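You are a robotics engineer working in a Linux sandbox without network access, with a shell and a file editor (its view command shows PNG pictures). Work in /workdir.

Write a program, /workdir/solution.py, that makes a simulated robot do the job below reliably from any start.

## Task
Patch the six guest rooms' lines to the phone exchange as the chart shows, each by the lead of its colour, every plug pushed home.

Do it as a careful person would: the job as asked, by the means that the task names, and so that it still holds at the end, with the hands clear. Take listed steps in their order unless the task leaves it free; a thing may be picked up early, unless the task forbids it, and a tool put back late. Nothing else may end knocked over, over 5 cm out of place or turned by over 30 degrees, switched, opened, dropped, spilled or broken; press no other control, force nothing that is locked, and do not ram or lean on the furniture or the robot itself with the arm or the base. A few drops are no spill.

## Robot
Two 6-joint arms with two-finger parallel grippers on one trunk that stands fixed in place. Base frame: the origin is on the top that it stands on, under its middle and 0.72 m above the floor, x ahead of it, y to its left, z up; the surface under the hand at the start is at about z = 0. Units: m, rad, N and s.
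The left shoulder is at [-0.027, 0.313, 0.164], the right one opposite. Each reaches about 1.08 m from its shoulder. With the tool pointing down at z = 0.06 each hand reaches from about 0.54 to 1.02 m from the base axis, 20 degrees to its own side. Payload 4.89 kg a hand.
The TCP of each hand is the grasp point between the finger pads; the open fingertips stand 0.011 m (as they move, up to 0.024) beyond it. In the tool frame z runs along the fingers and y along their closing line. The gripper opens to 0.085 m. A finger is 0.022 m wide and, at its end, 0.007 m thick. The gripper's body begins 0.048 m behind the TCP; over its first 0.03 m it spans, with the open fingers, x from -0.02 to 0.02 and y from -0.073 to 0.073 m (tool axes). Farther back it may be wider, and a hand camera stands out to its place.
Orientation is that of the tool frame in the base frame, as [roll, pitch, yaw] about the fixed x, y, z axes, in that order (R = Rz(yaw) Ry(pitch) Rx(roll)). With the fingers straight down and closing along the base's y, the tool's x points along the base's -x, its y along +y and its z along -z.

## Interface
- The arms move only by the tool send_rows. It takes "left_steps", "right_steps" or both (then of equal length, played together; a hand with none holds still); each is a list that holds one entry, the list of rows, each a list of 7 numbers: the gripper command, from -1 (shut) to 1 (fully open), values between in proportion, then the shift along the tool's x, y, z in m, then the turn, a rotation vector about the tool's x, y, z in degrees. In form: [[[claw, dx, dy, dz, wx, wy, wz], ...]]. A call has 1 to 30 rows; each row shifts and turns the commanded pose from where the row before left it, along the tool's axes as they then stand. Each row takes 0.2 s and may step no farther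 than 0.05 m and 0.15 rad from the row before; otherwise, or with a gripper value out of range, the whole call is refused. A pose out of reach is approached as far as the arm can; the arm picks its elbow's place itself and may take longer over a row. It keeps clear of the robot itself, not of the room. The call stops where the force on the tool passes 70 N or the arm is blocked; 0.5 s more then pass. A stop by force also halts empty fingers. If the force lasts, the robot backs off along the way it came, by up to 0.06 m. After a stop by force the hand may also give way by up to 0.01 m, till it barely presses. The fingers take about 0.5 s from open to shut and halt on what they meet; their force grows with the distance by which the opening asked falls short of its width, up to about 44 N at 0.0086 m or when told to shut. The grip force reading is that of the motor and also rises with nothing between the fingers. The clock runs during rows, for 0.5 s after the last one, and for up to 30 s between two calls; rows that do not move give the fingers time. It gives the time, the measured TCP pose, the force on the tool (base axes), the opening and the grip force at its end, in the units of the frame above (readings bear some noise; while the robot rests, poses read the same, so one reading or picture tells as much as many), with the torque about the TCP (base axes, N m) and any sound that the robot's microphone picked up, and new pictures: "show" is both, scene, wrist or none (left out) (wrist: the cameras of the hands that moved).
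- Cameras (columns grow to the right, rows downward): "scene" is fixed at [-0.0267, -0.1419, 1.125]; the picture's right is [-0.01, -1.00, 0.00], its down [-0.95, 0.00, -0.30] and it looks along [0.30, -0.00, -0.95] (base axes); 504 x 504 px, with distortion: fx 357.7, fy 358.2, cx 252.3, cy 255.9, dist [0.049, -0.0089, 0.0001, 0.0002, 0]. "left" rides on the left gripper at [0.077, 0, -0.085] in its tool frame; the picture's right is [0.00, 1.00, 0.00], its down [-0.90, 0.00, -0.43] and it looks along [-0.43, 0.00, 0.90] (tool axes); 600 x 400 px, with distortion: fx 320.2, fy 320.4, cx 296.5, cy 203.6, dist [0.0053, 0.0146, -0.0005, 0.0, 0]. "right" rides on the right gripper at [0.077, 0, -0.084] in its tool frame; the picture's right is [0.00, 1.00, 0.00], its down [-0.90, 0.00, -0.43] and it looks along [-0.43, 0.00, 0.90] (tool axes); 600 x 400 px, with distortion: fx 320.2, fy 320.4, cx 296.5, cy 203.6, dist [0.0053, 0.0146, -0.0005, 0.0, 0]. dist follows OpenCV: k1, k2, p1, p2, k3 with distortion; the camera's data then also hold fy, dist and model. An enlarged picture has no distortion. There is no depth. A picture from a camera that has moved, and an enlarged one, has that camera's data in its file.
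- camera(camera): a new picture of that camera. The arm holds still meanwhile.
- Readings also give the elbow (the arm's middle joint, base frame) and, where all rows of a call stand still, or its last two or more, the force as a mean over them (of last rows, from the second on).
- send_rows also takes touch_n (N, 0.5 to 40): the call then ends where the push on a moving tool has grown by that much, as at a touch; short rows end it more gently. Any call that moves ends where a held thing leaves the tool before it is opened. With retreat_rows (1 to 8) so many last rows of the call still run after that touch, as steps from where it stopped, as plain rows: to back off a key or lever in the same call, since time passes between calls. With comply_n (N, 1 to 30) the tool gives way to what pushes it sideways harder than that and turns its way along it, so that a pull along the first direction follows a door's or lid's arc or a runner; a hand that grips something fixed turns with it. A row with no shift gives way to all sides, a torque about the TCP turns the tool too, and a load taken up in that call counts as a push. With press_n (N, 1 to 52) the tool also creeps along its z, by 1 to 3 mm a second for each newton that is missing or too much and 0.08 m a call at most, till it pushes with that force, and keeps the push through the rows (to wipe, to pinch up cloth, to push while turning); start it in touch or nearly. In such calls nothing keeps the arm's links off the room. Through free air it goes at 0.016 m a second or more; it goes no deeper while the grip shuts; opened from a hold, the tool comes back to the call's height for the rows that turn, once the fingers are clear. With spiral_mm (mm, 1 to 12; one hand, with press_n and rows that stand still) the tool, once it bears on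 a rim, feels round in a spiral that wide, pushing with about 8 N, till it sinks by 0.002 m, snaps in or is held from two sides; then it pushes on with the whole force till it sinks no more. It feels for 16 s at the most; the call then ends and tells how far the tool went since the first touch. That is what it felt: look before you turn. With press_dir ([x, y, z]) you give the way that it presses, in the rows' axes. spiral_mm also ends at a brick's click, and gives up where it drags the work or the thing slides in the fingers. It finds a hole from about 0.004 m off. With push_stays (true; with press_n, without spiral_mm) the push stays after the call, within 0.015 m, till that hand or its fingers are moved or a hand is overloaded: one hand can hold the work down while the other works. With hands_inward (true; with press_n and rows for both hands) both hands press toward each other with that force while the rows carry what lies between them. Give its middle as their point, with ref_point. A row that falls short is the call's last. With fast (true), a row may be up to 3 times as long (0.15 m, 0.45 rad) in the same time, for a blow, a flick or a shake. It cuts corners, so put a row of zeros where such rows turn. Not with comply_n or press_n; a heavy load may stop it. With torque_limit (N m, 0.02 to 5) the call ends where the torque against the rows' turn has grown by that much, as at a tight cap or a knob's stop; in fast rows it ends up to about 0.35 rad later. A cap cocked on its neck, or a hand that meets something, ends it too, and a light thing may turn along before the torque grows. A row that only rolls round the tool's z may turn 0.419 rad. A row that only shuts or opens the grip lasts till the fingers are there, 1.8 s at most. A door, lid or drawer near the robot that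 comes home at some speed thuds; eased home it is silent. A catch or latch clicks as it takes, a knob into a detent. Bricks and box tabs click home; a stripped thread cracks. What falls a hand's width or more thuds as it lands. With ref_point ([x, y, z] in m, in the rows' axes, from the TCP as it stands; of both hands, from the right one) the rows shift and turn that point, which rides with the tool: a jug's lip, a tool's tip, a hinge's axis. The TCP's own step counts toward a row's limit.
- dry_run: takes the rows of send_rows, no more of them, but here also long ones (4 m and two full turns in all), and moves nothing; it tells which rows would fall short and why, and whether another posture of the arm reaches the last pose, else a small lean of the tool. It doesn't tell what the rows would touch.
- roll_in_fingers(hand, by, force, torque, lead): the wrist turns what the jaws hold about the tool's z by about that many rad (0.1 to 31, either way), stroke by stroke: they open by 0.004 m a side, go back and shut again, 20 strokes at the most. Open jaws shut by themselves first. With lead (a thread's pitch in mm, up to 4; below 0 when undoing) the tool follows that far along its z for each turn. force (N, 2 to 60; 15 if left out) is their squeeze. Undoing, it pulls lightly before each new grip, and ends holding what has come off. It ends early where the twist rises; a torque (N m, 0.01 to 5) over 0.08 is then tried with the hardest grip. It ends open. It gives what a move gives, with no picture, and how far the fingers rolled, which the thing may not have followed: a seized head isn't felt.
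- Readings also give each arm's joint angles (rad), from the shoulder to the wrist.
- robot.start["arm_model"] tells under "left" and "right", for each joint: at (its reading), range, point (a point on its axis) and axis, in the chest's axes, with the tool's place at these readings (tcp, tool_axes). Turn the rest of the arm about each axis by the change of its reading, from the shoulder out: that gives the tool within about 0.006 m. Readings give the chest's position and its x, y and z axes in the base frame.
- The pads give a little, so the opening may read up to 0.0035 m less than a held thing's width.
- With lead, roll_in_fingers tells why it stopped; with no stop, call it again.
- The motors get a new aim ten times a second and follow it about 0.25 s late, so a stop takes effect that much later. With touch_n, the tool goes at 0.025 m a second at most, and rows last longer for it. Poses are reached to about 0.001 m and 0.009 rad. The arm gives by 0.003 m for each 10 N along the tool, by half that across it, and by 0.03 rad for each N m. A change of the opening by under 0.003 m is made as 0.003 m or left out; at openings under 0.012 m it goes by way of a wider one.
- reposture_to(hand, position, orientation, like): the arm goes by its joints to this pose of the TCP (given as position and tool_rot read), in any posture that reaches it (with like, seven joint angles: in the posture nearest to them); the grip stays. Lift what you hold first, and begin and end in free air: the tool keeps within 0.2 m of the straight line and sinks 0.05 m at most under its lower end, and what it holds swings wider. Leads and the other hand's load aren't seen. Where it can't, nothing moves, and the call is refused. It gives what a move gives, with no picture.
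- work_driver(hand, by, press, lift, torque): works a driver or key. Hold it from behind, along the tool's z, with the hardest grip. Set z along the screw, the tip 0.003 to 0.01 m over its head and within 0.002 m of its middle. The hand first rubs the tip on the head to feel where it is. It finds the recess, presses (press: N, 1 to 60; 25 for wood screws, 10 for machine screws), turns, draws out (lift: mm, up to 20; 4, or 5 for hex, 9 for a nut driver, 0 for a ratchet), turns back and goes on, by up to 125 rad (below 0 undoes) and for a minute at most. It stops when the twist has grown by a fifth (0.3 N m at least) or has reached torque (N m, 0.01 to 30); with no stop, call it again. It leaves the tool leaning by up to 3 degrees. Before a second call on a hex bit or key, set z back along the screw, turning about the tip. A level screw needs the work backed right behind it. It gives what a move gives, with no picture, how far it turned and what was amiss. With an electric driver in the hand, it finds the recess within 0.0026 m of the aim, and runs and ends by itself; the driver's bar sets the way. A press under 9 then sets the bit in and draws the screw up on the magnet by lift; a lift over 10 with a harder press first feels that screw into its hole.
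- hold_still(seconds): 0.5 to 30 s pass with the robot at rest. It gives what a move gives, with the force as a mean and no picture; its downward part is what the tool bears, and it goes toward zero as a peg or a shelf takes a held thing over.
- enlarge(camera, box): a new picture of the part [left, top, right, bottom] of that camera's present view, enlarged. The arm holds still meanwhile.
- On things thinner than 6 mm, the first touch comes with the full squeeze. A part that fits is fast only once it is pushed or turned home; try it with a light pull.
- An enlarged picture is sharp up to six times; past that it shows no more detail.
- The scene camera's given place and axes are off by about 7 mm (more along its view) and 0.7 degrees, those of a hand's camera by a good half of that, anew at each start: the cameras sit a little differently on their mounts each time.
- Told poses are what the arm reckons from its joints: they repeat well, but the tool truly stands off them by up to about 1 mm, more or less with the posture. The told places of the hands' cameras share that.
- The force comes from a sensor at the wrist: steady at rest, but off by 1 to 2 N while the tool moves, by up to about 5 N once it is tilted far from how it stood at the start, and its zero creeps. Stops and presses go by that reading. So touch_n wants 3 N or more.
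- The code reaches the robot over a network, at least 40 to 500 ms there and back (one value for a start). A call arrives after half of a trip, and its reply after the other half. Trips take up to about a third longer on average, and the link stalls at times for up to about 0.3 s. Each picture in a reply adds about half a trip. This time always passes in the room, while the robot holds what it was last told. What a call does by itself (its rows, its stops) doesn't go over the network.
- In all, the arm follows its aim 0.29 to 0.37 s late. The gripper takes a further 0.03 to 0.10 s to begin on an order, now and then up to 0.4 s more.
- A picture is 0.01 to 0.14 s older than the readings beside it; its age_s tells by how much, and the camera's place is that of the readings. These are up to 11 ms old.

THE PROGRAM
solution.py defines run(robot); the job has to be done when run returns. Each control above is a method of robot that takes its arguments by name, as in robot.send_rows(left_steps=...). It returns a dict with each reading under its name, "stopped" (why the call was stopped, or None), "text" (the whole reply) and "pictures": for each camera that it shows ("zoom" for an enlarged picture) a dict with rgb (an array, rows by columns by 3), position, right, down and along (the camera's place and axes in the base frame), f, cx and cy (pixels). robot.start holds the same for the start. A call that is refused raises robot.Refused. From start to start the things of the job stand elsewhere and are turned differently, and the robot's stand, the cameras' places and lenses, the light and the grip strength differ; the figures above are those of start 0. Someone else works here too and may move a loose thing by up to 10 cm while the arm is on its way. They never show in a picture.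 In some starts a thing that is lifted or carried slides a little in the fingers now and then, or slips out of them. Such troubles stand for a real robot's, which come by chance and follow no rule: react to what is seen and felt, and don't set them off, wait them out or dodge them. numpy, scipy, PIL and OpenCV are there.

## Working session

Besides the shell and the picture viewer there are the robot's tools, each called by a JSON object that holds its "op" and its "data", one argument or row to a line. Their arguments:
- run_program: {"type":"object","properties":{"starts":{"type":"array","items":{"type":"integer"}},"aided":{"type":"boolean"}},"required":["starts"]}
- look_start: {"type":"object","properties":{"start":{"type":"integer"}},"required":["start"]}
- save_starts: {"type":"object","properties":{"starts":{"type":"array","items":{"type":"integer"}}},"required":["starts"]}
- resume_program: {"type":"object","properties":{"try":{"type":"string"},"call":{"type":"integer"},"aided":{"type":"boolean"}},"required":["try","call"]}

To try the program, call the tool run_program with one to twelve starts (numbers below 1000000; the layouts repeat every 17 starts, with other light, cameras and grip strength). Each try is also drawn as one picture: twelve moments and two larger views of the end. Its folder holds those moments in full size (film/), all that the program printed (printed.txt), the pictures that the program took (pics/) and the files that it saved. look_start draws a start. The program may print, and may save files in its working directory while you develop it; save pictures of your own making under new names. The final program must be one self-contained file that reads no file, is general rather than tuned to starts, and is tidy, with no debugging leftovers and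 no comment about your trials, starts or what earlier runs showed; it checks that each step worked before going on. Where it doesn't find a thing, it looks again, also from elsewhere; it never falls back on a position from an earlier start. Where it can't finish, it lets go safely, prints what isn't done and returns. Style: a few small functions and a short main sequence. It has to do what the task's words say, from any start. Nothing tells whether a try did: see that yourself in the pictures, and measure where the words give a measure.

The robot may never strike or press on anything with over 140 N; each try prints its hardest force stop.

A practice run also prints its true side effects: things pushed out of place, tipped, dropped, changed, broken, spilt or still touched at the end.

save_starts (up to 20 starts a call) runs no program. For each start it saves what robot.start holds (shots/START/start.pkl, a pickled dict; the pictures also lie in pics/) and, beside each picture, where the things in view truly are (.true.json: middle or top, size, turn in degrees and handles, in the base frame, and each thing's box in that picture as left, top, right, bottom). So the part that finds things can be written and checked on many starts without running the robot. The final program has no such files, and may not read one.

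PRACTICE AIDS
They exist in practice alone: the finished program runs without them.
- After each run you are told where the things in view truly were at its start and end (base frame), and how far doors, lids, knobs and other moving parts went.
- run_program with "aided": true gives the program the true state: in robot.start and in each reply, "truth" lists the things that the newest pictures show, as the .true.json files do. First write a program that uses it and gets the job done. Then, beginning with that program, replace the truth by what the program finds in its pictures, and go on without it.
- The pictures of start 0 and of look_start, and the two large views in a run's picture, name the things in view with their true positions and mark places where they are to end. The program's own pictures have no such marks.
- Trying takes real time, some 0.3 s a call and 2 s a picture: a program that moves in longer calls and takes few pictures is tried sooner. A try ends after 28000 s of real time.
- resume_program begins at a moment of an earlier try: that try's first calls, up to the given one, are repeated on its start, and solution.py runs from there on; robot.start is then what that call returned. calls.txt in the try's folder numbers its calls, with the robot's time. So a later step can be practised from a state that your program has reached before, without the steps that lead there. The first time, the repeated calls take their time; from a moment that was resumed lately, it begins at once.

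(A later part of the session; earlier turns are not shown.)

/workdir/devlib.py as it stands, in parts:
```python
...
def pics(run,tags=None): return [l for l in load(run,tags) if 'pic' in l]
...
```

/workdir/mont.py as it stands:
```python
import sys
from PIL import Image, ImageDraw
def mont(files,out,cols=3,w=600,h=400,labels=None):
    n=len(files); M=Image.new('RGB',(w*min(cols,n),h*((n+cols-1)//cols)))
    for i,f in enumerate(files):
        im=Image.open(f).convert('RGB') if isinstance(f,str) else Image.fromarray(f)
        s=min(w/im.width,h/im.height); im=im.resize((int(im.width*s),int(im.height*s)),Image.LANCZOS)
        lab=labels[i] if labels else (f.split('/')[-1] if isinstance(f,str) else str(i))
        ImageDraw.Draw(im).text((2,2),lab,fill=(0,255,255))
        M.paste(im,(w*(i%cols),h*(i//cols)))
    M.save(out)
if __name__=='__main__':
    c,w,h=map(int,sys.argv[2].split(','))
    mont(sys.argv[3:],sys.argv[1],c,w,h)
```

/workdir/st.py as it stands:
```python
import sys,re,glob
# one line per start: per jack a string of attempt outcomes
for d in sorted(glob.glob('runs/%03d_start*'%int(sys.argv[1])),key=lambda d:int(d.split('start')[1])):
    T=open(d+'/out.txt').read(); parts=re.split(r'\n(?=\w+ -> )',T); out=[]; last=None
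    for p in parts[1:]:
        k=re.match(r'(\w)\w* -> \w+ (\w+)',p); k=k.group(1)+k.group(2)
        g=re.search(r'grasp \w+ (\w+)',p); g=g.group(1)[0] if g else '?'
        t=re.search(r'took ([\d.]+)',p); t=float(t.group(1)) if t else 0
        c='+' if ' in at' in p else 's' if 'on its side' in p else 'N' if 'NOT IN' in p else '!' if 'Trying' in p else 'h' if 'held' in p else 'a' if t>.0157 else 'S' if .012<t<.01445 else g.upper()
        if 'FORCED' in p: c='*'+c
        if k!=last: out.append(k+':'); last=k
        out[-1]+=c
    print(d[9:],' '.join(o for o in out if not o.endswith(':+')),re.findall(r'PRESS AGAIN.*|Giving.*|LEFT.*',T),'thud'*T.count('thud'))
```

{"op": "run_program", "data": {
  "starts": [1011,1014,1031,1048,1065,1082,1099,1116,1133,1150,1167,1184],
  "aided": true
}}

```text
start 1011: the program ran to its end; ended at 619 s after 414 calls; force stops 0; side effects: none; picture: runs/031_start1011/film.png
truly, at the start (base frame, m): red patch lead middle [0.239, -0.545, 0.003]; red phone plug middle [0.356, -0.499, 0.007], turned -76.0 degrees; red phone plug middle [0.364, -0.532, 0.007], turned -76.0 degrees; yellow patch lead middle [0.21, 0.264, 0.003]; yellow phone plug middle [0.319, 0.327, 0.007], turned -68.0 degrees; yellow phone plug middle [0.332, 0.295, 0.007], turned -68.0 degrees; green patch lead middle [0.407, -0.377, 0.003]; green phone plug middle [0.515, -0.327, 0.007], turned -115.0 degrees; green phone plug middle [0.501, -0.358, 0.007], turned -115.0 degrees; blue patch lead middle [0.151, 0.163, 0.004]; blue phone plug middle [0.258, 0.237, 0.007], turned -58.0 degrees; blue phone plug middle [0.259, 0.212, 0.007], turned -51.0 degrees; white patch lead middle [0.424, -0.519, 0.005]; white phone plug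 middle [0.527, -0.449, 0.007], turned -63.0 degrees; white phone plug middle [0.542, -0.48, 0.007], turned -63.0 degrees; purple patch lead middle [0.233, 0.126, 0.003]
truly, at the end (base frame, m): red patch lead middle [0.239, -0.545, 0.003]; red phone plug middle [0.356, -0.499, 0.007], turned -76.0 degrees; red phone plug middle [0.364, -0.532, 0.007], turned -76.0 degrees; yellow patch lead middle [0.196, -0.078, 0.015]; yellow phone plug middle [0.294, -0.177, 0.03], turned -90.0 degrees; yellow phone plug middle [0.294, 0.021, 0.03], turned -89.0 degrees; green patch lead middle [0.407, -0.377, 0.003]; green phone plug middle [0.515, -0.327, 0.007], turned -115.0 degrees; green phone plug middle [0.501, -0.358, 0.007], turned -115.0 degrees; blue patch lead middle [0.195, -0.15, 0.014]; blue phone plug middle [0.294, -0.249, 0.03], turned -90.0 degrees; blue phone plug middle [0.294, -0.051, 0.03], turned -90.0 degrees; white patch lead middle [0.424, -0.519, 0.005]; white phone plug middle [0.527, -0.449, 0.007], turned -63.0 degrees; white phone plug middle [0.542, -0.48, 0.007], turned -63.0 degrees; purple patch lead middle [0.205, -0.22, 0.017]

start 1014: the program ran to its end; ended at 1088 s after 711 calls; force stops 0; side effects: none; picture: runs/031_start1014/film.png
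truly, at the start (base frame, m): red patch lead middle [0.253, -0.238, 0.003]; red phone plug middle [0.374, -0.211, 0.007], turned -81.0 degrees; red phone plug middle [0.379, -0.245, 0.007], turned -81.0 degrees; yellow phone plug middle [0.403, 0.569, 0.007], turned -84.0 degrees; yellow phone plug middle [0.407, 0.535, 0.007], turned -84.0 degrees; green patch lead middle [0.042, -0.121, 0.003]; green phone plug middle [0.167, -0.107, 0.007], turned -91.0 degrees; green phone plug middle [0.166, -0.141, 0.007], turned -91.0 degrees; blue patch lead middle [0.311, 0.488, 0.004]; blue phone plug middle [0.438, 0.5, 0.007], turned -88.0 degrees; blue phone plug middle [0.433, 0.466, 0.007], turned -90.0 degrees; white patch lead middle [0.16, -0.286, 0.003]; white phone plug middle [0.284, -0.264, 0.007], turned -87.0 degrees; white phone plug middle [0.285, -0.298, 0.007], turned -87.0 degrees; purple patch lead middle [0.287, 0.425, 0.003]; purple phone plug middle [0.412, 0.418, 0.007], turned -97.0 degrees
truly, at the end (base frame, m): red patch lead middle [0.253, -0.238, 0.003]; red phone plug middle [0.374, -0.211, 0.007], turned -81.0 degrees; red phone plug middle [0.379, -0.245, 0.007], turned -81.0 degrees; yellow patch lead middle [0.154, 0.249, 0.037]; yellow phone plug middle [0.195, 0.123, 0.03], turned -90.0 degrees; yellow phone plug middle [0.194, 0.321, 0.03], turned -89.0 degrees; green patch lead middle [0.042, -0.121, 0.003]; green phone plug middle [0.167, -0.107, 0.007], turned -91.0 degrees; green phone plug middle [0.166, -0.141, 0.007], turned -91.0 degrees; blue patch lead middle [0.203, 0.378, 0.017]; blue phone plug middle [0.3, 0.456, 0.007], turned 123.0 degrees; blue phone plug middle [0.321, 0.41, 0.007], turned 102.0 degrees;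 white patch lead middle [0.16, -0.286, 0.003]; white phone plug middle [0.284, -0.264, 0.007], turned -87.0 degrees; white phone plug middle [0.285, -0.298, 0.007], turned -87.0 degrees; purple patch lead middle [0.096, 0.089, 0.012]

start 1031: the program ran to its end; ended at 905 s after 639 calls; force stops 0; side effects: phones yellow lead is still touched; picture: runs/031_start1031/film.png
truly, at the start (base frame, m): red patch lead middle [0.253, -0.238, 0.003]; red phone plug middle [0.374, -0.211, 0.007], turned -81.0 degrees; red phone plug middle [0.38, -0.244, 0.007], turned -81.0 degrees; yellow patch lead middle [0.281, 0.539, 0.003]; yellow phone plug middle [0.403, 0.569, 0.007], turned -84.0 degrees; yellow phone plug middle [0.407, 0.535, 0.007], turned -84.0 degrees; green patch lead middle [0.042, -0.121, 0.003]; green phone plug middle [0.167, -0.107, 0.007], turned -91.0 degrees; green phone plug middle [0.166, -0.141, 0.007], turned -91.0 degrees; blue patch lead middle [0.311, 0.488, 0.004]; blue phone plug middle [0.438, 0.5, 0.007], turned -88.0 degrees; blue phone plug middle [0.433, 0.466, 0.007], turned -90.0 degrees; white patch lead middle [0.16, -0.286, 0.003]; white phone plug middle [0.284, -0.264, 0.007], turned -87.0 degrees; white phone plug middle [0.285, -0.298, 0.007], turned -87.0 degrees; purple patch lead middle [0.287, 0.425, 0.003]
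truly, at the end (base frame, m): red patch lead middle [0.253, -0.238, 0.003]; red phone plug middle [0.374, -0.211, 0.007], turned -81.0 degrees; red phone plug middle [0.38, -0.244, 0.007], turned -81.0 degrees; yellow patch lead middle [0.147, 0.25, 0.05]; yellow phone plug middle [0.194, 0.123, 0.03], turned -90.0 degrees; yellow phone plug middle [0.194, 0.321, 0.03], turned -89.0 degrees; green patch lead middle [0.042, -0.121, 0.003]; green phone plug middle [0.167, -0.107, 0.007], turned -91.0 degrees; green phone plug middle [0.166, -0.141, 0.007], turned -91.0 degrees; blue patch lead middle [0.092, 0.143, 0.019]; blue phone plug middle [0.194, 0.051, 0.03], turned -90.0 degrees; blue phone plug middle [0.194, 0.249, 0.03], turned -89.0 degrees; white patch lead middle [0.16, -0.286, 0.003]; white phone plug middle [0.284, -0.264, 0.007], turned -87.0 degrees; white phone plug middle [0.285, -0.298, 0.007], turned -87.0 degrees; purple patch lead middle [0.091, 0.091, 0.014]

start 1048: the program ran to its end; ended at 1024 s after 660 calls; force stops 0; side effects: phones yellow lead is still touched; picture: runs/031_start1048/film.png
truly, at the start (base frame, m): red patch lead middle [0.253, -0.238, 0.003]; red phone plug middle [0.374, -0.211, 0.007], turned -81.0 degrees; red phone plug middle [0.379, -0.245, 0.007], turned -81.0 degrees; yellow patch lead middle [0.281, 0.539, 0.003]; yellow phone plug middle [0.403, 0.569, 0.007], turned -84.0 degrees; yellow phone plug middle [0.407, 0.535, 0.007], turned -84.0 degrees; green patch lead middle [0.042, -0.121, 0.003]; green phone plug middle [0.167, -0.107, 0.007], turned -91.0 degrees; green phone plug middle [0.166, -0.141, 0.007], turned -91.0 degrees; blue patch lead middle [0.311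, 0.488, 0.004]; blue phone plug middle [0.438, 0.5, 0.007], turned -88.0 degrees; blue phone plug middle [0.433, 0.466, 0.007], turned -90.0 degrees; white patch lead middle [0.16, -0.286, 0.003]; white phone plug middle [0.284, -0.264, 0.007], turned -87.0 degrees; white phone plug middle [0.285, -0.298, 0.007], turned -87.0 degrees; purple patch lead middle [0.287, 0.425, 0.003]
truly, at the end (base frame, m): red patch lead middle [0.253, -0.238, 0.003]; red phone plug middle [0.374, -0.211, 0.007], turned -81.0 degrees; red phone plug middle [0.379, -0.245, 0.007], turned -81.0 degrees; yellow patch lead middle [0.146, 0.249, 0.048]; yellow phone plug middle [0.195, 0.123, 0.03], turned -90.0 degrees; yellow phone plug middle [0.194, 0.321, 0.03], turned -89.0 degrees; green patch lead middle [0.042, -0.121, 0.003]; green phone plug middle [0.167, -0.107, 0.007], turned -91.0 degrees; green phone plug middle [0.166, -0.141, 0.007], turned -91.0 degrees; blue patch lead middle [0.091, 0.146, 0.02]; blue phone plug middle [0.195, 0.051, 0.03], turned -90.0 degrees; blue phone plug middle [0.195, 0.249, 0.03], turned -89.0 degrees; white patch lead middle [0.16, -0.286, 0.003]; white phone plug middle [0.284, -0.264, 0.007], turned -87.0 degrees; white phone plug middle [0.285, -0.298, 0.007], turned -87.0 degrees; purple patch lead middle [0.091, 0.092, 0.014]

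start 1065: the program ran to its end; ended at 1265 s after 1097 calls; force stops 0; side effects: none; picture: runs/031_start1065/film.png
truly, at the start (base frame, m): red patch lead middle [0.253, -0.238, 0.003]; red phone plug middle [0.374, -0.211, 0.007], turned -81.0 degrees; red phone plug middle [0.379, -0.245, 0.007], turned -81.0 degrees; yellow phone plug middle [0.403, 0.569, 0.007], turned -84.0 degrees; yellow phone plug middle [0.407, 0.535, 0.007], turned -84.0 degrees; green patch lead middle [0.042, -0.121, 0.003]; green phone plug middle [0.167, -0.107, 0.007], turned -91.0 degrees; green phone plug middle [0.166, -0.141, 0.007], turned -91.0 degrees; blue patch lead middle [0.311, 0.488, 0.004]; blue phone plug middle [0.438, 0.5, 0.007], turned -88.0 degrees; blue phone plug middle [0.433, 0.466, 0.007], turned -90.0 degrees; white patch lead middle [0.16, -0.286, 0.003]; white phone plug middle [0.284, -0.264, 0.007], turned -87.0 degrees; white phone plug middle [0.285, -0.298, 0.007], turned -87.0 degrees; purple patch lead middle [0.287, 0.425, 0.003]; purple phone plug middle [0.412, 0.418, 0.007], turned -97.0 degrees
truly, at the end (base frame, m): red patch lead middle [0.253, -0.238, 0.003]; red phone plug middle [0.374, -0.211, 0.007], turned -81.0 degrees; red phone plug middle [0.379, -0.245, 0.007], turned -81.0 degrees; yellow patch lead middle [0.139, -0.005, 0.023]; yellow phone plug middle [0.236, -0.148, 0.008], turned -178.0 degrees; yellow phone plug middle [0.194, 0.122, 0.03], turned -88.0 degrees; green patch lead middle [0.042, -0.122, 0.003]; green phone plug middle [0.167, -0.107, 0.007], turned -91.0 degrees; green phone plug middle [0.166, -0.141, 0.007], turned -91.0 degrees; blue patch lead middle [0.086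, 0.161, 0.021]; blue phone plug middle [0.194, 0.249, 0.03], turned -91.0 degrees; blue phone plug middle [0.194, 0.051, 0.03], turned -90.0 degrees; white patch lead middle [0.16, -0.286, 0.003]; white phone plug middle [0.284, -0.264, 0.007], turned -87.0 degrees; white phone plug middle [0.285, -0.298, 0.007], turned -87.0 degrees; purple patch lead middle [0.089, 0.093, 0.015]

start 1082: the program ran to its end; ended at 1325 s after 1016 calls; force stops 0; side effects: none; picture: runs/031_start1082/film.png
truly, at the start (base frame, m): red patch lead middle [0.253, -0.238, 0.003]; red phone plug middle [0.374, -0.211, 0.007], turned -81.0 degrees; red phone plug middle [0.379, -0.245, 0.007], turned -81.0 degrees; yellow phone plug middle [0.407, 0.535, 0.007], turned -84.0 degrees; green patch lead middle [0.042, -0.121, 0.003]; green phone plug middle [0.167, -0.107, 0.007], turned -91.0 degrees; green phone plug middle [0.166, -0.141, 0.007], turned -91.0 degrees; blue patch lead middle [0.311, 0.488, 0.004]; blue phone plug middle [0.438, 0.5, 0.007], turned -88.0 degrees; blue phone plug middle [0.433, 0.466, 0.007], turned -90.0 degrees; white patch lead middle [0.16, -0.286, 0.003]; white phone plug middle [0.284, -0.264, 0.007], turned -87.0 degrees; white phone plug middle [0.285, -0.298, 0.007], turned -87.0 degrees; purple patch lead middle [0.287, 0.425, 0.003]; purple phone plug middle [0.412, 0.418, 0.007], turned -97.0 degrees; purple phone plug middle [0.407, 0.384, 0.007], turned -102.0 degrees
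truly, at the end (base frame, m): red patch lead middle [0.253, -0.238, 0.003]; red phone plug middle [0.374, -0.211, 0.007], turned -81.0 degrees; red phone plug middle [0.379, -0.245, 0.007], turned -81.0 degrees; yellow patch lead middle [0.092, 0.231, 0.026]; yellow phone plug middle [0.194, 0.321, 0.03], turned -90.0 degrees; yellow phone plug middle [0.194, 0.124, 0.03], turned -92.0 degrees; green patch lead middle [0.042, -0.121, 0.003]; green phone plug middle [0.167, -0.107, 0.007], turned -91.0 degrees; green phone plug middle [0.166, -0.141, 0.007], turned -91.0 degrees; blue patch lead middle [0.084, 0.156, 0.012]; blue phone plug middle [0.195, 0.249, 0.03], turned -90.0 degrees; blue phone plug middle [0.194, 0.051, 0.03], turned -90.0 degrees; white patch lead middle [0.16, -0.286, 0.003]; white phone plug middle [0.284, -0.264, 0.007], turned -87.0 degrees; white phone plug middle [0.285, -0.298, 0.007], turned -87.0 degrees; purple patch lead middle [0.095, 0.09, 0.013]

start 1099: the program ran to its end; ended at 954 s after 1062 calls; force stops 0; side effects: none; picture: runs/031_start1099/film.png
truly, at the start (base frame, m): red patch lead middle [0.253, -0.238, 0.003]; red phone plug middle [0.374, -0.211, 0.007], turned -81.0 degrees; red phone plug middle [0.379, -0.245, 0.007], turned -81.0 degrees; yellow patch lead middle [0.281, 0.539, 0.003]; yellow phone plug middle [0.403, 0.569, 0.007], turned -84.0 degrees; yellow phone plug middle [0.407, 0.535, 0.007], turned -84.0 degrees; green patch lead middle [0.042, -0.121, 0.003]; green phone plug middle [0.167, -0.107, 0.007], turned -91.0 degrees; green phone plug middle [0.166, -0.141, 0.007], turned -91.0 degrees; blue patch lead middle [0.311, 0.488, 0.004]; blue phone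 plug middle [0.438, 0.5, 0.007], turned -88.0 degrees; blue phone plug middle [0.433, 0.466, 0.007], turned -90.0 degrees; white patch lead middle [0.16, -0.286, 0.003]; white phone plug middle [0.284, -0.264, 0.007], turned -87.0 degrees; white phone plug middle [0.285, -0.298, 0.007], turned -87.0 degrees; purple patch lead middle [0.287, 0.425, 0.003]
truly, at the end (base frame, m): red patch lead middle [0.253, -0.238, 0.003]; red phone plug middle [0.374, -0.211, 0.007], turned -81.0 degrees; red phone plug middle [0.379, -0.245, 0.007], turned -81.0 degrees; yellow patch lead middle [0.081, 0.228, 0.017]; yellow phone plug middle [0.195, 0.321, 0.03], turned -90.0 degrees; yellow phone plug middle [0.194, 0.123, 0.03], turned -92.0 degrees; green patch lead middle [0.042, -0.121, 0.003]; green phone plug middle [0.167, -0.107, 0.007], turned -91.0 degrees; green phone plug middle [0.166, -0.141, 0.007], turned -91.0 degrees; blue patch lead middle [0.083, 0.155, 0.014]; blue phone plug middle [0.195, 0.249, 0.03], turned -90.0 degrees; blue phone plug middle [0.194, 0.051, 0.03], turned -90.0 degrees; white patch lead middle [0.16, -0.286, 0.003]; white phone plug middle [0.284, -0.264, 0.007], turned -87.0 degrees; white phone plug middle [0.285, -0.298, 0.007], turned -87.0 degrees; purple patch lead middle [0.09, 0.092, 0.016]

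start 1116: the program ran to its end; ended at 825 s after 627 calls; force stops 0; side effects: phones yellow lead is still touched; picture: runs/031_start1116/film.png
truly, at the start (base frame, m): red patch lead middle [0.253, -0.238, 0.003]; red phone plug middle [0.374, -0.211, 0.007], turned -81.0 degrees; red phone plug middle [0.379, -0.245, 0.007], turned -81.0 degrees; yellow patch lead middle [0.281, 0.539, 0.003]; yellow phone plug middle [0.403, 0.569, 0.007], turned -84.0 degrees; yellow phone plug middle [0.407, 0.535, 0.007], turned -84.0 degrees; green patch lead middle [0.042, -0.121, 0.003]; green phone plug middle [0.167, -0.107, 0.007], turned -91.0 degrees; green phone plug middle [0.166, -0.141, 0.007], turned -91.0 degrees; blue patch lead middle [0.311, 0.488, 0.004]; blue phone plug middle [0.438, 0.5, 0.007], turned -88.0 degrees; blue phone plug middle [0.433, 0.466, 0.007], turned -90.0 degrees; white patch lead middle [0.16, -0.286, 0.003]; white phone plug middle [0.284, -0.264, 0.007], turned -87.0 degrees; white phone plug middle [0.285, -0.298, 0.007], turned -87.0 degrees; purple patch lead middle [0.287, 0.425, 0.003]
truly, at the end (base frame, m): red patch lead middle [0.253, -0.238, 0.003]; red phone plug middle [0.374, -0.211, 0.007], turned -81.0 degrees; red phone plug middle [0.379, -0.245, 0.007], turned -81.0 degrees; yellow patch lead middle [0.14, 0.244, 0.048]; yellow phone plug middle [0.194, 0.123, 0.03], turned -90.0 degrees; yellow phone plug middle [0.195, 0.321, 0.03], turned -89.0 degrees; green patch lead middle [0.042, -0.121, 0.003]; green phone plug middle [0.167, -0.107, 0.007], turned -91.0 degrees; green phone plug middle [0.166, -0.141, 0.007], turned -91.0 degrees; blue patch lead middle [0.132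, 0.151, 0.021]; blue phone plug middle [0.194, 0.051, 0.03], turned -90.0 degrees; blue phone plug middle [0.194, 0.249, 0.03], turned -89.0 degrees; white patch lead middle [0.16, -0.286, 0.003]; white phone plug middle [0.284, -0.264, 0.007], turned -87.0 degrees; white phone plug middle [0.285, -0.298, 0.007], turned -87.0 degrees; purple patch lead middle [0.099, 0.089, 0.012]

start 1133: the program ran to its end; ended at 972 s after 691 calls; force stops 0; side effects: phones yellow lead is still touched; picture: runs/031_start1133/film.png
truly, at the start (base frame, m): red patch lead middle [0.253, -0.238, 0.003]; red phone plug middle [0.374, -0.211, 0.007], turned -81.0 degrees; red phone plug middle [0.379, -0.245, 0.007], turned -81.0 degrees; yellow phone plug middle [0.403, 0.569, 0.007], turned -84.0 degrees; yellow phone plug middle [0.407, 0.535, 0.007], turned -84.0 degrees; green patch lead middle [0.042, -0.121, 0.003]; green phone plug middle [0.167, -0.107, 0.007], turned -91.0 degrees; green phone plug middle [0.166, -0.141, 0.007], turned -91.0 degrees; blue patch lead middle [0.311, 0.488, 0.004]; blue phone plug middle [0.438, 0.5, 0.007], turned -88.0 degrees; blue phone plug middle [0.433, 0.466, 0.007], turned -90.0 degrees; white patch lead middle [0.16, -0.286, 0.003]; white phone plug middle [0.284, -0.264, 0.007], turned -87.0 degrees; white phone plug middle [0.285, -0.298, 0.007], turned -87.0 degrees; purple phone plug middle [0.412, 0.418, 0.007], turned -97.0 degrees; purple phone plug middle [0.407, 0.384, 0.007], turned -102.0 degrees
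truly, at the end (base frame, m): red patch lead middle [0.253, -0.238, 0.003]; red phone plug middle [0.374, -0.211, 0.007], turned -81.0 degrees; red phone plug middle [0.379, -0.245, 0.007], turned -81.0 degrees; yellow patch lead middle [0.145, 0.249, 0.048]; yellow phone plug middle [0.195, 0.123, 0.03], turned -90.0 degrees; yellow phone plug middle [0.194, 0.321, 0.03], turned -89.0 degrees; green patch lead middle [0.042, -0.121, 0.003]; green phone plug middle [0.167, -0.107, 0.007], turned -91.0 degrees; green phone plug middle [0.166, -0.141, 0.007], turned -91.0 degrees; blue patch lead middle [0.091, 0.147, 0.018]; blue phone plug middle [0.194, 0.051, 0.03], turned -90.0 degrees; blue phone plug middle [0.194, 0.248, 0.03], turned -88.0 degrees; white patch lead middle [0.16, -0.286, 0.003]; white phone plug middle [0.284, -0.264, 0.007], turned -87.0 degrees; white phone plug middle [0.285, -0.298, 0.007], turned -87.0 degrees; purple patch lead middle [0.091, 0.091, 0.014]

start 1150: the program ran to its end; ended at 1337 s after 1176 calls; force stops 0; side effects: none; picture: runs/031_start1150/film.png
truly, at the start (base frame, m): red patch lead middle [0.253, -0.238, 0.003]; red phone plug middle [0.374, -0.211, 0.007], turned -81.0 degrees; red phone plug middle [0.379, -0.245, 0.007], turned -81.0 degrees; yellow patch lead middle [0.281, 0.539, 0.003]; yellow phone plug middle [0.403, 0.569, 0.007], turned -84.0 degrees; yellow phone plug middle [0.407, 0.535, 0.007], turned -84.0 degrees; green patch lead middle [0.042, -0.121, 0.003]; green phone plug middle [0.167, -0.107, 0.007], turned -91.0 degrees; green phone plug middle [0.166, -0.141, 0.007], turned -91.0 degrees; blue patch lead middle [0.311, 0.488, 0.004]; blue phone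 plug middle [0.438, 0.5, 0.007], turned -88.0 degrees; blue phone plug middle [0.433, 0.466, 0.007], turned -90.0 degrees; white patch lead middle [0.16, -0.286, 0.003]; white phone plug middle [0.284, -0.264, 0.007], turned -87.0 degrees; white phone plug middle [0.285, -0.298, 0.007], turned -87.0 degrees; purple patch lead middle [0.287, 0.425, 0.003]
truly, at the end (base frame, m): red patch lead middle [0.253, -0.238, 0.003]; red phone plug middle [0.374, -0.211, 0.007], turned -81.0 degrees; red phone plug middle [0.379, -0.245, 0.007], turned -81.0 degrees; yellow patch lead middle [0.141, -0.011, 0.024]; yellow phone plug middle [0.245, -0.139, 0.01], turned 86.0 degrees; yellow phone plug middle [0.194, 0.122, 0.03], turned -88.0 degrees; green patch lead middle [0.044, -0.122, 0.003]; green phone plug middle [0.166, -0.116, 0.007], turned -101.0 degrees; green phone plug middle [0.17, -0.142, 0.007], turned -93.0 degrees; blue patch lead middle [0.106, 0.11, 0.022]; blue phone plug middle [0.194, 0.248, 0.03], turned -88.0 degrees; blue phone plug middle [0.194, 0.051, 0.03], turned -89.0 degrees; white patch lead middle [0.16, -0.286, 0.003]; white phone plug middle [0.284, -0.264, 0.007], turned -87.0 degrees; white phone plug middle [0.285, -0.298, 0.007], turned -87.0 degrees; purple patch lead middle [0.09, 0.093, 0.013]

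start 1167: the program ran to its end; ended at 1092 s after 664 calls; force stops 0; side effects: phones yellow lead is still touched; picture: runs/031_start1167/film.png
truly, at the start (base frame, m): yellow patch lead middle [0.281, 0.539, 0.003]; yellow phone plug middle [0.403, 0.569, 0.007], turned -84.0 degrees; yellow phone plug middle [0.407, 0.535, 0.007], turned -84.0 degrees; green patch lead middle [0.042, -0.121, 0.003]; green phone plug middle [0.167, -0.107, 0.007], turned -91.0 degrees; green phone plug middle [0.166, -0.141, 0.007], turned -91.0 degrees; blue patch lead middle [0.311, 0.488, 0.004]; blue phone plug middle [0.438, 0.5, 0.007], turned -88.0 degrees; blue phone plug middle [0.433, 0.466, 0.007], turned -90.0 degrees; purple patch lead middle [0.287, 0.425, 0.003]; purple phone plug middle [0.411, 0.418, 0.007], turned -97.0 degrees; purple phone plug middle [0.406, 0.385, 0.007], turned -102.0 degrees; patch chart middle [0.469, 0.079, 0.133], turned -98.0 degrees; carton of cable clips middle [0.475, -0.375, 0.03], turned -90.0 degrees
truly, at the end (base frame, m): red patch lead middle [0.253, -0.238, 0.003]; red phone plug middle [0.374, -0.211, 0.007], turned -81.0 degrees; red phone plug middle [0.38, -0.244, 0.007], turned -81.0 degrees; yellow patch lead middle [0.146, 0.25, 0.049]; yellow phone plug middle [0.194, 0.123, 0.03], turned -90.0 degrees; yellow phone plug middle [0.194, 0.321, 0.03], turned -89.0 degrees; green patch lead middle [0.042, -0.121, 0.003]; green phone plug middle [0.167, -0.107, 0.007], turned -91.0 degrees; green phone plug middle [0.166, -0.141, 0.007], turned -91.0 degrees; blue patch lead middle [0.359, 0.448, 0.003]; blue phone plug middle [0.466, 0.536, 0.007], turned -54.0 degrees; blue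 phone plug middle [0.486, 0.431, 0.007], turned -84.0 degrees; white patch lead middle [0.16, -0.286, 0.003]; white phone plug middle [0.284, -0.264, 0.007], turned -87.0 degrees; white phone plug middle [0.285, -0.298, 0.007], turned -87.0 degrees; purple patch lead middle [0.091, 0.091, 0.015]

start 1184: the program ran to its end; ended at 867 s after 619 calls; force stops 0; side effects: phones yellow lead is still touched; picture: runs/031_start1184/film.png
truly, at the start (base frame, m): red patch lead middle [0.253, -0.238, 0.003]; red phone plug middle [0.374, -0.211, 0.007], turned -81.0 degrees; red phone plug middle [0.38, -0.244, 0.007], turned -81.0 degrees; yellow patch lead middle [0.281, 0.539, 0.003]; yellow phone plug middle [0.403, 0.569, 0.007], turned -84.0 degrees; yellow phone plug middle [0.407, 0.535, 0.007], turned -84.0 degrees; green patch lead middle [0.042, -0.121, 0.003]; green phone plug middle [0.167, -0.107, 0.007], turned -91.0 degrees; green phone plug middle [0.166, -0.141, 0.007], turned -91.0 degrees; blue patch lead middle [0.311, 0.488, 0.004]; blue phone plug middle [0.438, 0.5, 0.007], turned -88.0 degrees; blue phone plug middle [0.433, 0.466, 0.007], turned -90.0 degrees; white patch lead middle [0.16, -0.286, 0.003]; white phone plug middle [0.284, -0.264, 0.007], turned -87.0 degrees; white phone plug middle [0.285, -0.298, 0.007], turned -87.0 degrees; purple patch lead middle [0.287, 0.425, 0.003]
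truly, at the end (base frame, m): red patch lead middle [0.253, -0.238, 0.003]; red phone plug middle [0.374, -0.211, 0.007], turned -81.0 degrees; red phone plug middle [0.38, -0.244, 0.007], turned -81.0 degrees; yellow patch lead middle [0.143, 0.247, 0.049]; yellow phone plug middle [0.194, 0.123, 0.03], turned -90.0 degrees; yellow phone plug middle [0.194, 0.321, 0.03], turned -89.0 degrees; green patch lead middle [0.042, -0.121, 0.003]; green phone plug middle [0.167, -0.107, 0.007], turned -91.0 degrees; green phone plug middle [0.166, -0.141, 0.007], turned -91.0 degrees; blue patch lead middle [0.132, 0.155, 0.022]; blue phone plug middle [0.194, 0.051, 0.03], turned -90.0 degrees; blue phone plug middle [0.194, 0.249, 0.03], turned -89.0 degrees; white patch lead middle [0.16, -0.286, 0.003]; white phone plug middle [0.284, -0.264, 0.007], turned -87.0 degrees; white phone plug middle [0.285, -0.298, 0.007], turned -87.0 degrees; purple patch lead middle [0.092, 0.091, 0.013]
```

```bash
cd /workdir && python3 st.py 31; for s in 1014 1116 1167 1065 1099; do python3 lg.py 31_$s -a | grep -E "^(==|blue|yellow)" | sed 's/ 0.0180*2//; s/ 0.0260*2//; s/held[^|]*|//g; s/took 0.0\([0-9]*\) [0-9.]*/t\1/' | cut -c1-150 | head -18; done
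```

```text
start1011 b114:C+ ['LEFT 6 A 414 618.8'] 
start1014 b114:RRRRRRRRRRRR y112:RR+ yA:!C+ ['LEFT 4 A 711 1087.7'] 
start1031 b114:RRRRRR+ y112:RR+ ['LEFT 6 A 639 905.1'] 
start1048 b114:RRRRRRRR+ y112:R+ ['LEFT 6 A 660 1023.7'] 
start1065 b114:+C!+ y112:+!CCCRSCSSa!! ['LEFT 5 B 1097 1264.6'] 
start1082 b114:+!!C+ y112:+!!C!!C!!C+ ['LEFT 6 B 1016 1324.8'] 
start1099 b114:+C+ y112:+!!!!!C+ ['LEFT 6 B 1062 953.7'] 
start1116 b114:RRRRRR+ y112:R+ ['LEFT 6 A 627 824.5'] 
start1133 b114:RRRRRRRRR+ y112:RR+ ['LEFT 6 A 691 971.9'] 
start1150 b114:+C+ y112:+!!!!C!!ChaCC ['LEFT 5 B 1176 1337.0'] 
start1167 b114:RRRRRR!CRC!C y112:RR+ ['LEFT 4 A 664 1091.7'] 
start1184 b114:RRRRRR+ y112:R+ ['LEFT 6 A 619 866.9'] 
== runs/031_start1014
blue>114@384 | left relay 0.89 [222 316 7] [0 0 0] 0.02 true [0.6 0.4 -0 ] 90 | t148 | lay 1.5 0 [280 287 7] -10
blue>114@400 | left relay 0.90 [281 287 7] [-4 0 0] true [0.8 0.6 -0 ] 90 | t148 | lay 2.5 0 [241 289 7] -4
blue>114@416 | left relay 0.89 [242 289 7] [-2 0 0] true [-0.4 0.3 -0 ] 90 | t148 | lay 2.2 0 [282 287 7] -2
blue>114@432 | left relay 0.89 [260 361 7] [22 0 0] true [0.8 1.1 -0 ] 90 | t152 | lay 1.8 0 [285 400 7] 32
blue>114@452 | left relay 0.89 [290 286 7] [-11 0 0] true [-0.4 1 -0 ] 90 | t152 | lay 1.6 0 [292 328 7] 9
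blue>114@468 | left relay 0.89 [292 328 7] [11 0 0] true [1 0.4 -0 ] 90 | t152 | lay 2.6 0 [253 320 7] 11
blue>114@484 | left relay 0.89 [255 319 7] [11 0 0] true [0.1 1 -0 ] 90 | t148 | lay 2.1 0 [238 273 7] -9
blue>114@500 | left relay 0.89 [239 273 7] [-11 0 0] true [0.2 1.1 -0 ] 90 | t152 | lay 1.8 0 [261 316 7] 9
blue>114@516 | left relay 0.90 [255 384 7] [21 0 0] true [0.5 1.1 -0 ] 90 | t148 | lay 1.4 0 [298 432 7] 31 | !! 530 touch 
blue>114@532 | left relay 0.90 [293 311 7] [-19 0 0] true [0.4 1.4 -0 ] 90 | t148 | lay 3.0 0 [282 359 7] 1
blue>114@548 | left relay 0.89 [283 358 7] [4 0 0] true [0.2 0.4 -0 ] 90 | t152 | lay 2.4 0 [260 315 7] -16
blue>114@564 | left relay 0.90 [262 314 7] [-13 0 0] true [-0.1 0.3 -0 ] 90 | t148 | lay 1.9 0 [208 284 7] -33
yellow>112@580 | left relay 0.92 [196 384 7] [6 0 0] 0.02 true [0.3 0.9 -0 ] 90 | t148 | lay 6.0 0 [215 339 7] -14
yellow>112@596 | left relay 0.91 [216 339 7] [-13 0 0] true [-0 0.3 -0 ] 90 | t148 | lay 3.3 0 [131 295 7] -43
yellow>112@612 | right direct 0.95 [126 303 7] [-45 15 -0] true [-0.3 -1 1 ] 87 | t148 |  in at 0.0 0.0
yellow>A@643 | left cord 0.00 [120 363 3] [27 0 0] true [0.4 0.1 -0 ] 90 | !! 658 touch | t | T: the lead did not come up in the fingers.
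yellow>A@661 | left cord 0.91 [130 375 3] [26 0 0] true [0.2 0.4 -0 ] 90 | !! 670 touch | t019 | lay 1.3 0 [127 441 7] 56
== runs/031_start1116
blue>114@384 | left relay 0.88 [224 317 7] [0 0 0] 0.02 true [-0.7 -0.3 -0 ] 90 | t147 | lay 1.6 0 [282 288 7] -10
blue>114@400 | left relay 0.90 [283 287 7] [-4 0 0] true [-1.1 0 -0 ] 90 | t147 | lay 2.4 0 [243 290 7] -4
blue>114@416 | left relay 0.90 [245 290 7] [-2 0 0] true [-0.6 0 -0 ] 90 | t147 | lay 2.2 0 [285 288 7] -2
blue>114@432 | left relay 0.90 [263 362 7] [24 0 0] true [-0.3 0.4 -0 ] 90 | t147 | lay 1.8 0 [287 402 7] 34
blue>114@456 | left relay 0.91 [295 288 7] [-9 0 0] true [-0.6 -0.1 -0 ] 90 | t147 | lay 2.2 0 [276 333 7] 11
blue>114@472 | left relay 0.90 [277 333 7] [13 0 0] true [-0.7 0.2 -0 ] 90 | t15 | lay 2.7 0 [242 283 7] -7
blue>114@488 | left direct 0.67 [234 283 7] [174 -15 0] true [-1 -0.6 -0 ] 90 | t147 |  in at 0.0 0.0
blue>C@519 | left direct 0.86 [148 313 7] [38 0 0] true [-0.3 -0.4 -0 ] 90 | t15 |  in at 0.0 0.0
yellow>112@544 | left relay 0.89 [186 385 7] [-7 0 0] 0.02 true [0.2 -0.2 -0 ] 90 | t15 | lay 1.2 0 [139 294 7] -57
yellow>112@560 | right direct 0.95 [136 298 7] [-51 7 -0] true [0.1 -0.1 -0 ] 90 | t147 |  in at 0.0 0.0
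yellow>A@591 | left direct 0.92 [160 384 7] [26 0 0] true [-0.5 0.1 -0 ] 90 | t147 |  draw -0.16 0.36 0.29 |  in at 0.0 0.0 | Not done: 111 is not pat
== runs/031_start1167
blue>114@378 | left relay 0.86 [224 317 7] [0 0 0] 0.02 true [-0.6 -0.7 -0 ] 90 | t149 | lay 1.5 0 [282 287 7] -10
blue>114@394 | left relay 0.86 [283 288 7] [-4 0 0] true [0.4 -0.2 -0 ] 90 | t149 | lay 2.5 0 [243 290 7] -4
blue>114@410 | left relay 0.86 [244 291 7] [-2 0 0] true [0.4 -0.5 -0 ] 90 | t149 | lay 2.2 0 [284 289 7] -2
blue>114@426 | left relay 0.87 [262 362 7] [22 0 0] true [-0.3 -0.4 -0 ] 90 | t149 | lay 1.8 0 [287 400 7] 32
blue>114@446 | left relay 0.90 [293 290 7] [-9 0 0] true [-0.4 -1.3 -0 ] 90 | t151 | lay 2.8 0 [274 335 7] 11
blue>114@462 | left relay 0.85 [275 335 7] [11 0 0] true [-0 -0.1 -0 ] 90 | t149 | lay 2.6 0 [238 286 7] -9
blue>114@478 | T: the plug is no longer there.
blue>114@484 | left cord 0.81 [209 289 3] [-7 0 0] true [0.7 -1.1 -0 ] 90 | t024 | lay 2.2 0 [241 327 7] 13
blue>114@500 | left relay 0.86 [243 327 7] [11 0 0] true [0.8 0.1 -0 ] 90 | t149 | lay 2.4 0 [285 282 7] -9
blue>114@516 | left cord 0.82 [258 284 3] [-4 0 0] true [0.4 -0.5 0 ] 90 | t065 | lay 2.2 0 [283 324 7] 16
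blue>114@532 | T: the plug is no longer there.
blue>114@545 | left cord 0.82 [257 317 3] [25 0 0] true [-0.1 -0.4 -0 ] 90 | t067 | lay 3.5 0 [276 280 7] 5
yellow>112@565 | left relay 0.88 [197 385 7] [6 0 0] 0.02 true [0.6 -0.7 -0 ] 90 | t149 | lay 6.8 0 [209 317 7] -24
yellow>112@581 | left relay 0.88 [211 321 7] [-17 0 0] true [-0.3 -0.3 -0 ] 89 | t151 | lay 6.4 -20 [85 295 7] -47
yellow>112@597 | right direct 0.85 [84 297 7] [-56 7 0] true [0 -0.8 -0 ] 89 | t149 |  in at 0.0 0.0
yellow>A@628 | left direct 0.88 [160 386 7] [24 0 0] true [-0.2 0.2 -0 ] 90 | t151 |  draw -0.16 0.36 0.29 |  in at 0.0 0.0 | Not done: 111 is not pat
== runs/031_start1065
blue>114@383 | left direct 0.87 [221 316 7] [0 0 0] 0.02 true [-0.2 -0.1 -0 ] 90 | t152 |  in at 0.0 0.0 | OTHER JACK
blue>114@407 | right cord 0.00 [-62 131 3] [56 0 0] true [-0.2 0.2 -0 ] 90 | t032 | hoist 0.13 [-56 102 147]
blue>114@449 | T: the plug is no longer there.
blue>114@467 | right direct 0.86 [-29 176 7] [9 0 0] true [-1.1 -1.1 4 ] 74 | t152 |  in at 0.0 0.0
yellow>112@512 | left direct 0.87 [195 383 7] [6 0 0] 0.02 true [0.4 0.5 -0 ] 90 | t152 |  in at 0.0 0.0 | OTHER JACK
yellow>112@539 | T: no hand fits around the lead.
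yellow>112@550 | right cord 0.00 [-149 76 3] [133 0 0] true [0.3 -0.7 -0 ] 90 | t029 | hoist 0.23 [-88 28 174] | !! 603 touch 
yellow>112@608 | right cord 0.00 [-103 120 3] [33 0 0] true [-1.5 -0.3 1 ] 90 | t032 | hoist 0.12 [-85 91 135]
yellow>112@746 | right cord 0.00 [-92 129 6] [31 -12 0] true [-1.2 0 3 ] 90 | t029 | lay 4.8 0 [-105 29 7] -9
yellow>112@865 | left relay 0.83 [-64 109 10] [45 -38 -0] true [-0.2 -0.3 2 ] 81 | t152 | lay 3.0 -20 [-108 95 7] 55
yellow>112@885 | right direct 0.88 [-114 108 7] [30 7 0] true [-1.7 -0.7 1 ] 86 | t141 | lay 16.0 -20 [-33 -295 7] -80 TIPPED | !! 1006 touch 
yellow>112@1008 | right cord 0.68 [-65 -227 3] [-63 0 0] true [2.2 -0.3 14 ] 90 | t025 | lay 0.9 0 [62 -325 7] -43
yellow>112@1024 | right direct 0.84 [33 -271 8] [-31 7 10] 0.02 true [-0.8 -0.9 1 ] 90 | t141 | lay 8.9 0 [41 -304 7] -42 TIPPED
yellow>112@1043 | right direct 0.86 [23 -278 7] [-38 7 0] true [-0.7 0.4 1 ] 90 | t141 | lay 2.9 0 [109 -305 7] -28 TIPPED
yellow>112@1059 | right direct 0.83 [105 -302 7] [-30 7 0] true [-3.3 0.2 5 ] 76 | t188 | lay 3.6 0 [32 -307 7] -50 TIPPED
yellow>112@1075 | T: the plug is no longer there.
yellow>112@1082 | T: the plug is no longer there | Not done: 111 is not patched | Not done: 112 is not patched | Not done: 113 is not patched | Not do
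== runs/031_start1099
blue>114@378 | left direct 0.87 [222 316 7] [0 0 0] 0.02 true [-0.3 -0.7 0 ] 90 | t148 |  in at 0.0 0.0 | OTHER JACK
blue>114@402 | right cord 0.00 [-56 139 3] [58 0 0] true [-1.3 -1.2 -0 ] 90 | t032 | lay 3.9 0 [-106 99 7] 68
blue>114@439 | right direct 0.86 [-75 142 7] [66 0 0] true [0.3 -1.2 -0 ] 90 | t148 |  in at 0.0 0.0
yellow>112@472 | left direct 0.89 [196 384 7] [6 0 0] 0.02 true [0.3 -0.1 -0 ] 90 | t148 |  in at 0.0 0.0 | OTHER JACK
yellow>112@498 | T: no hand fits around the lead.
yellow>112@505 | T: no hand fits around the lead.
yellow>112@524 | right cord 0.00 [-149 78 3] [133 0 0] true [-0.4 -2.5 -0 ] 90 | t02 | !! 576 touch | !! 582 touch | T: the lead did not come up in th
yellow>112@585 | T: no hand fits around the lead.
yellow>112@616 | right cord 0.00 [-79 141 6] [42 -12 0] true [-0.6 -0.3 -0 ] 90 | t | T: the lead did not come up in the fingers.
yellow>112@817 | left cord 0.00 [-127 123 10] [28 -38 0] true [1.5 0.4 -0 ] 90 | t016 | hoist 0.12 [-141 69 132]
yellow>112@995 | right direct 0.87 [-62 141 8] [31 7 10] 0.02 true [0.4 0.1 -0 ] 90 | t151 |  in at 0.0 0.0 | Not done: 111 is not patched | Not done:
```

```bash
cd /workdir && python3 - <<'E'
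from devlib import *
ims=[];lab=[]
for s in (1014,1031,1116,1133,1065,1082,1099,1150):
    l=pics(f'031_start{s}','survey')[-1]; ims.append(l['pic']['rgb']); lab.append(str(s))
mont(ims,'v/a.png',4,450,300,lab)
E
```

```text
(no output)
```

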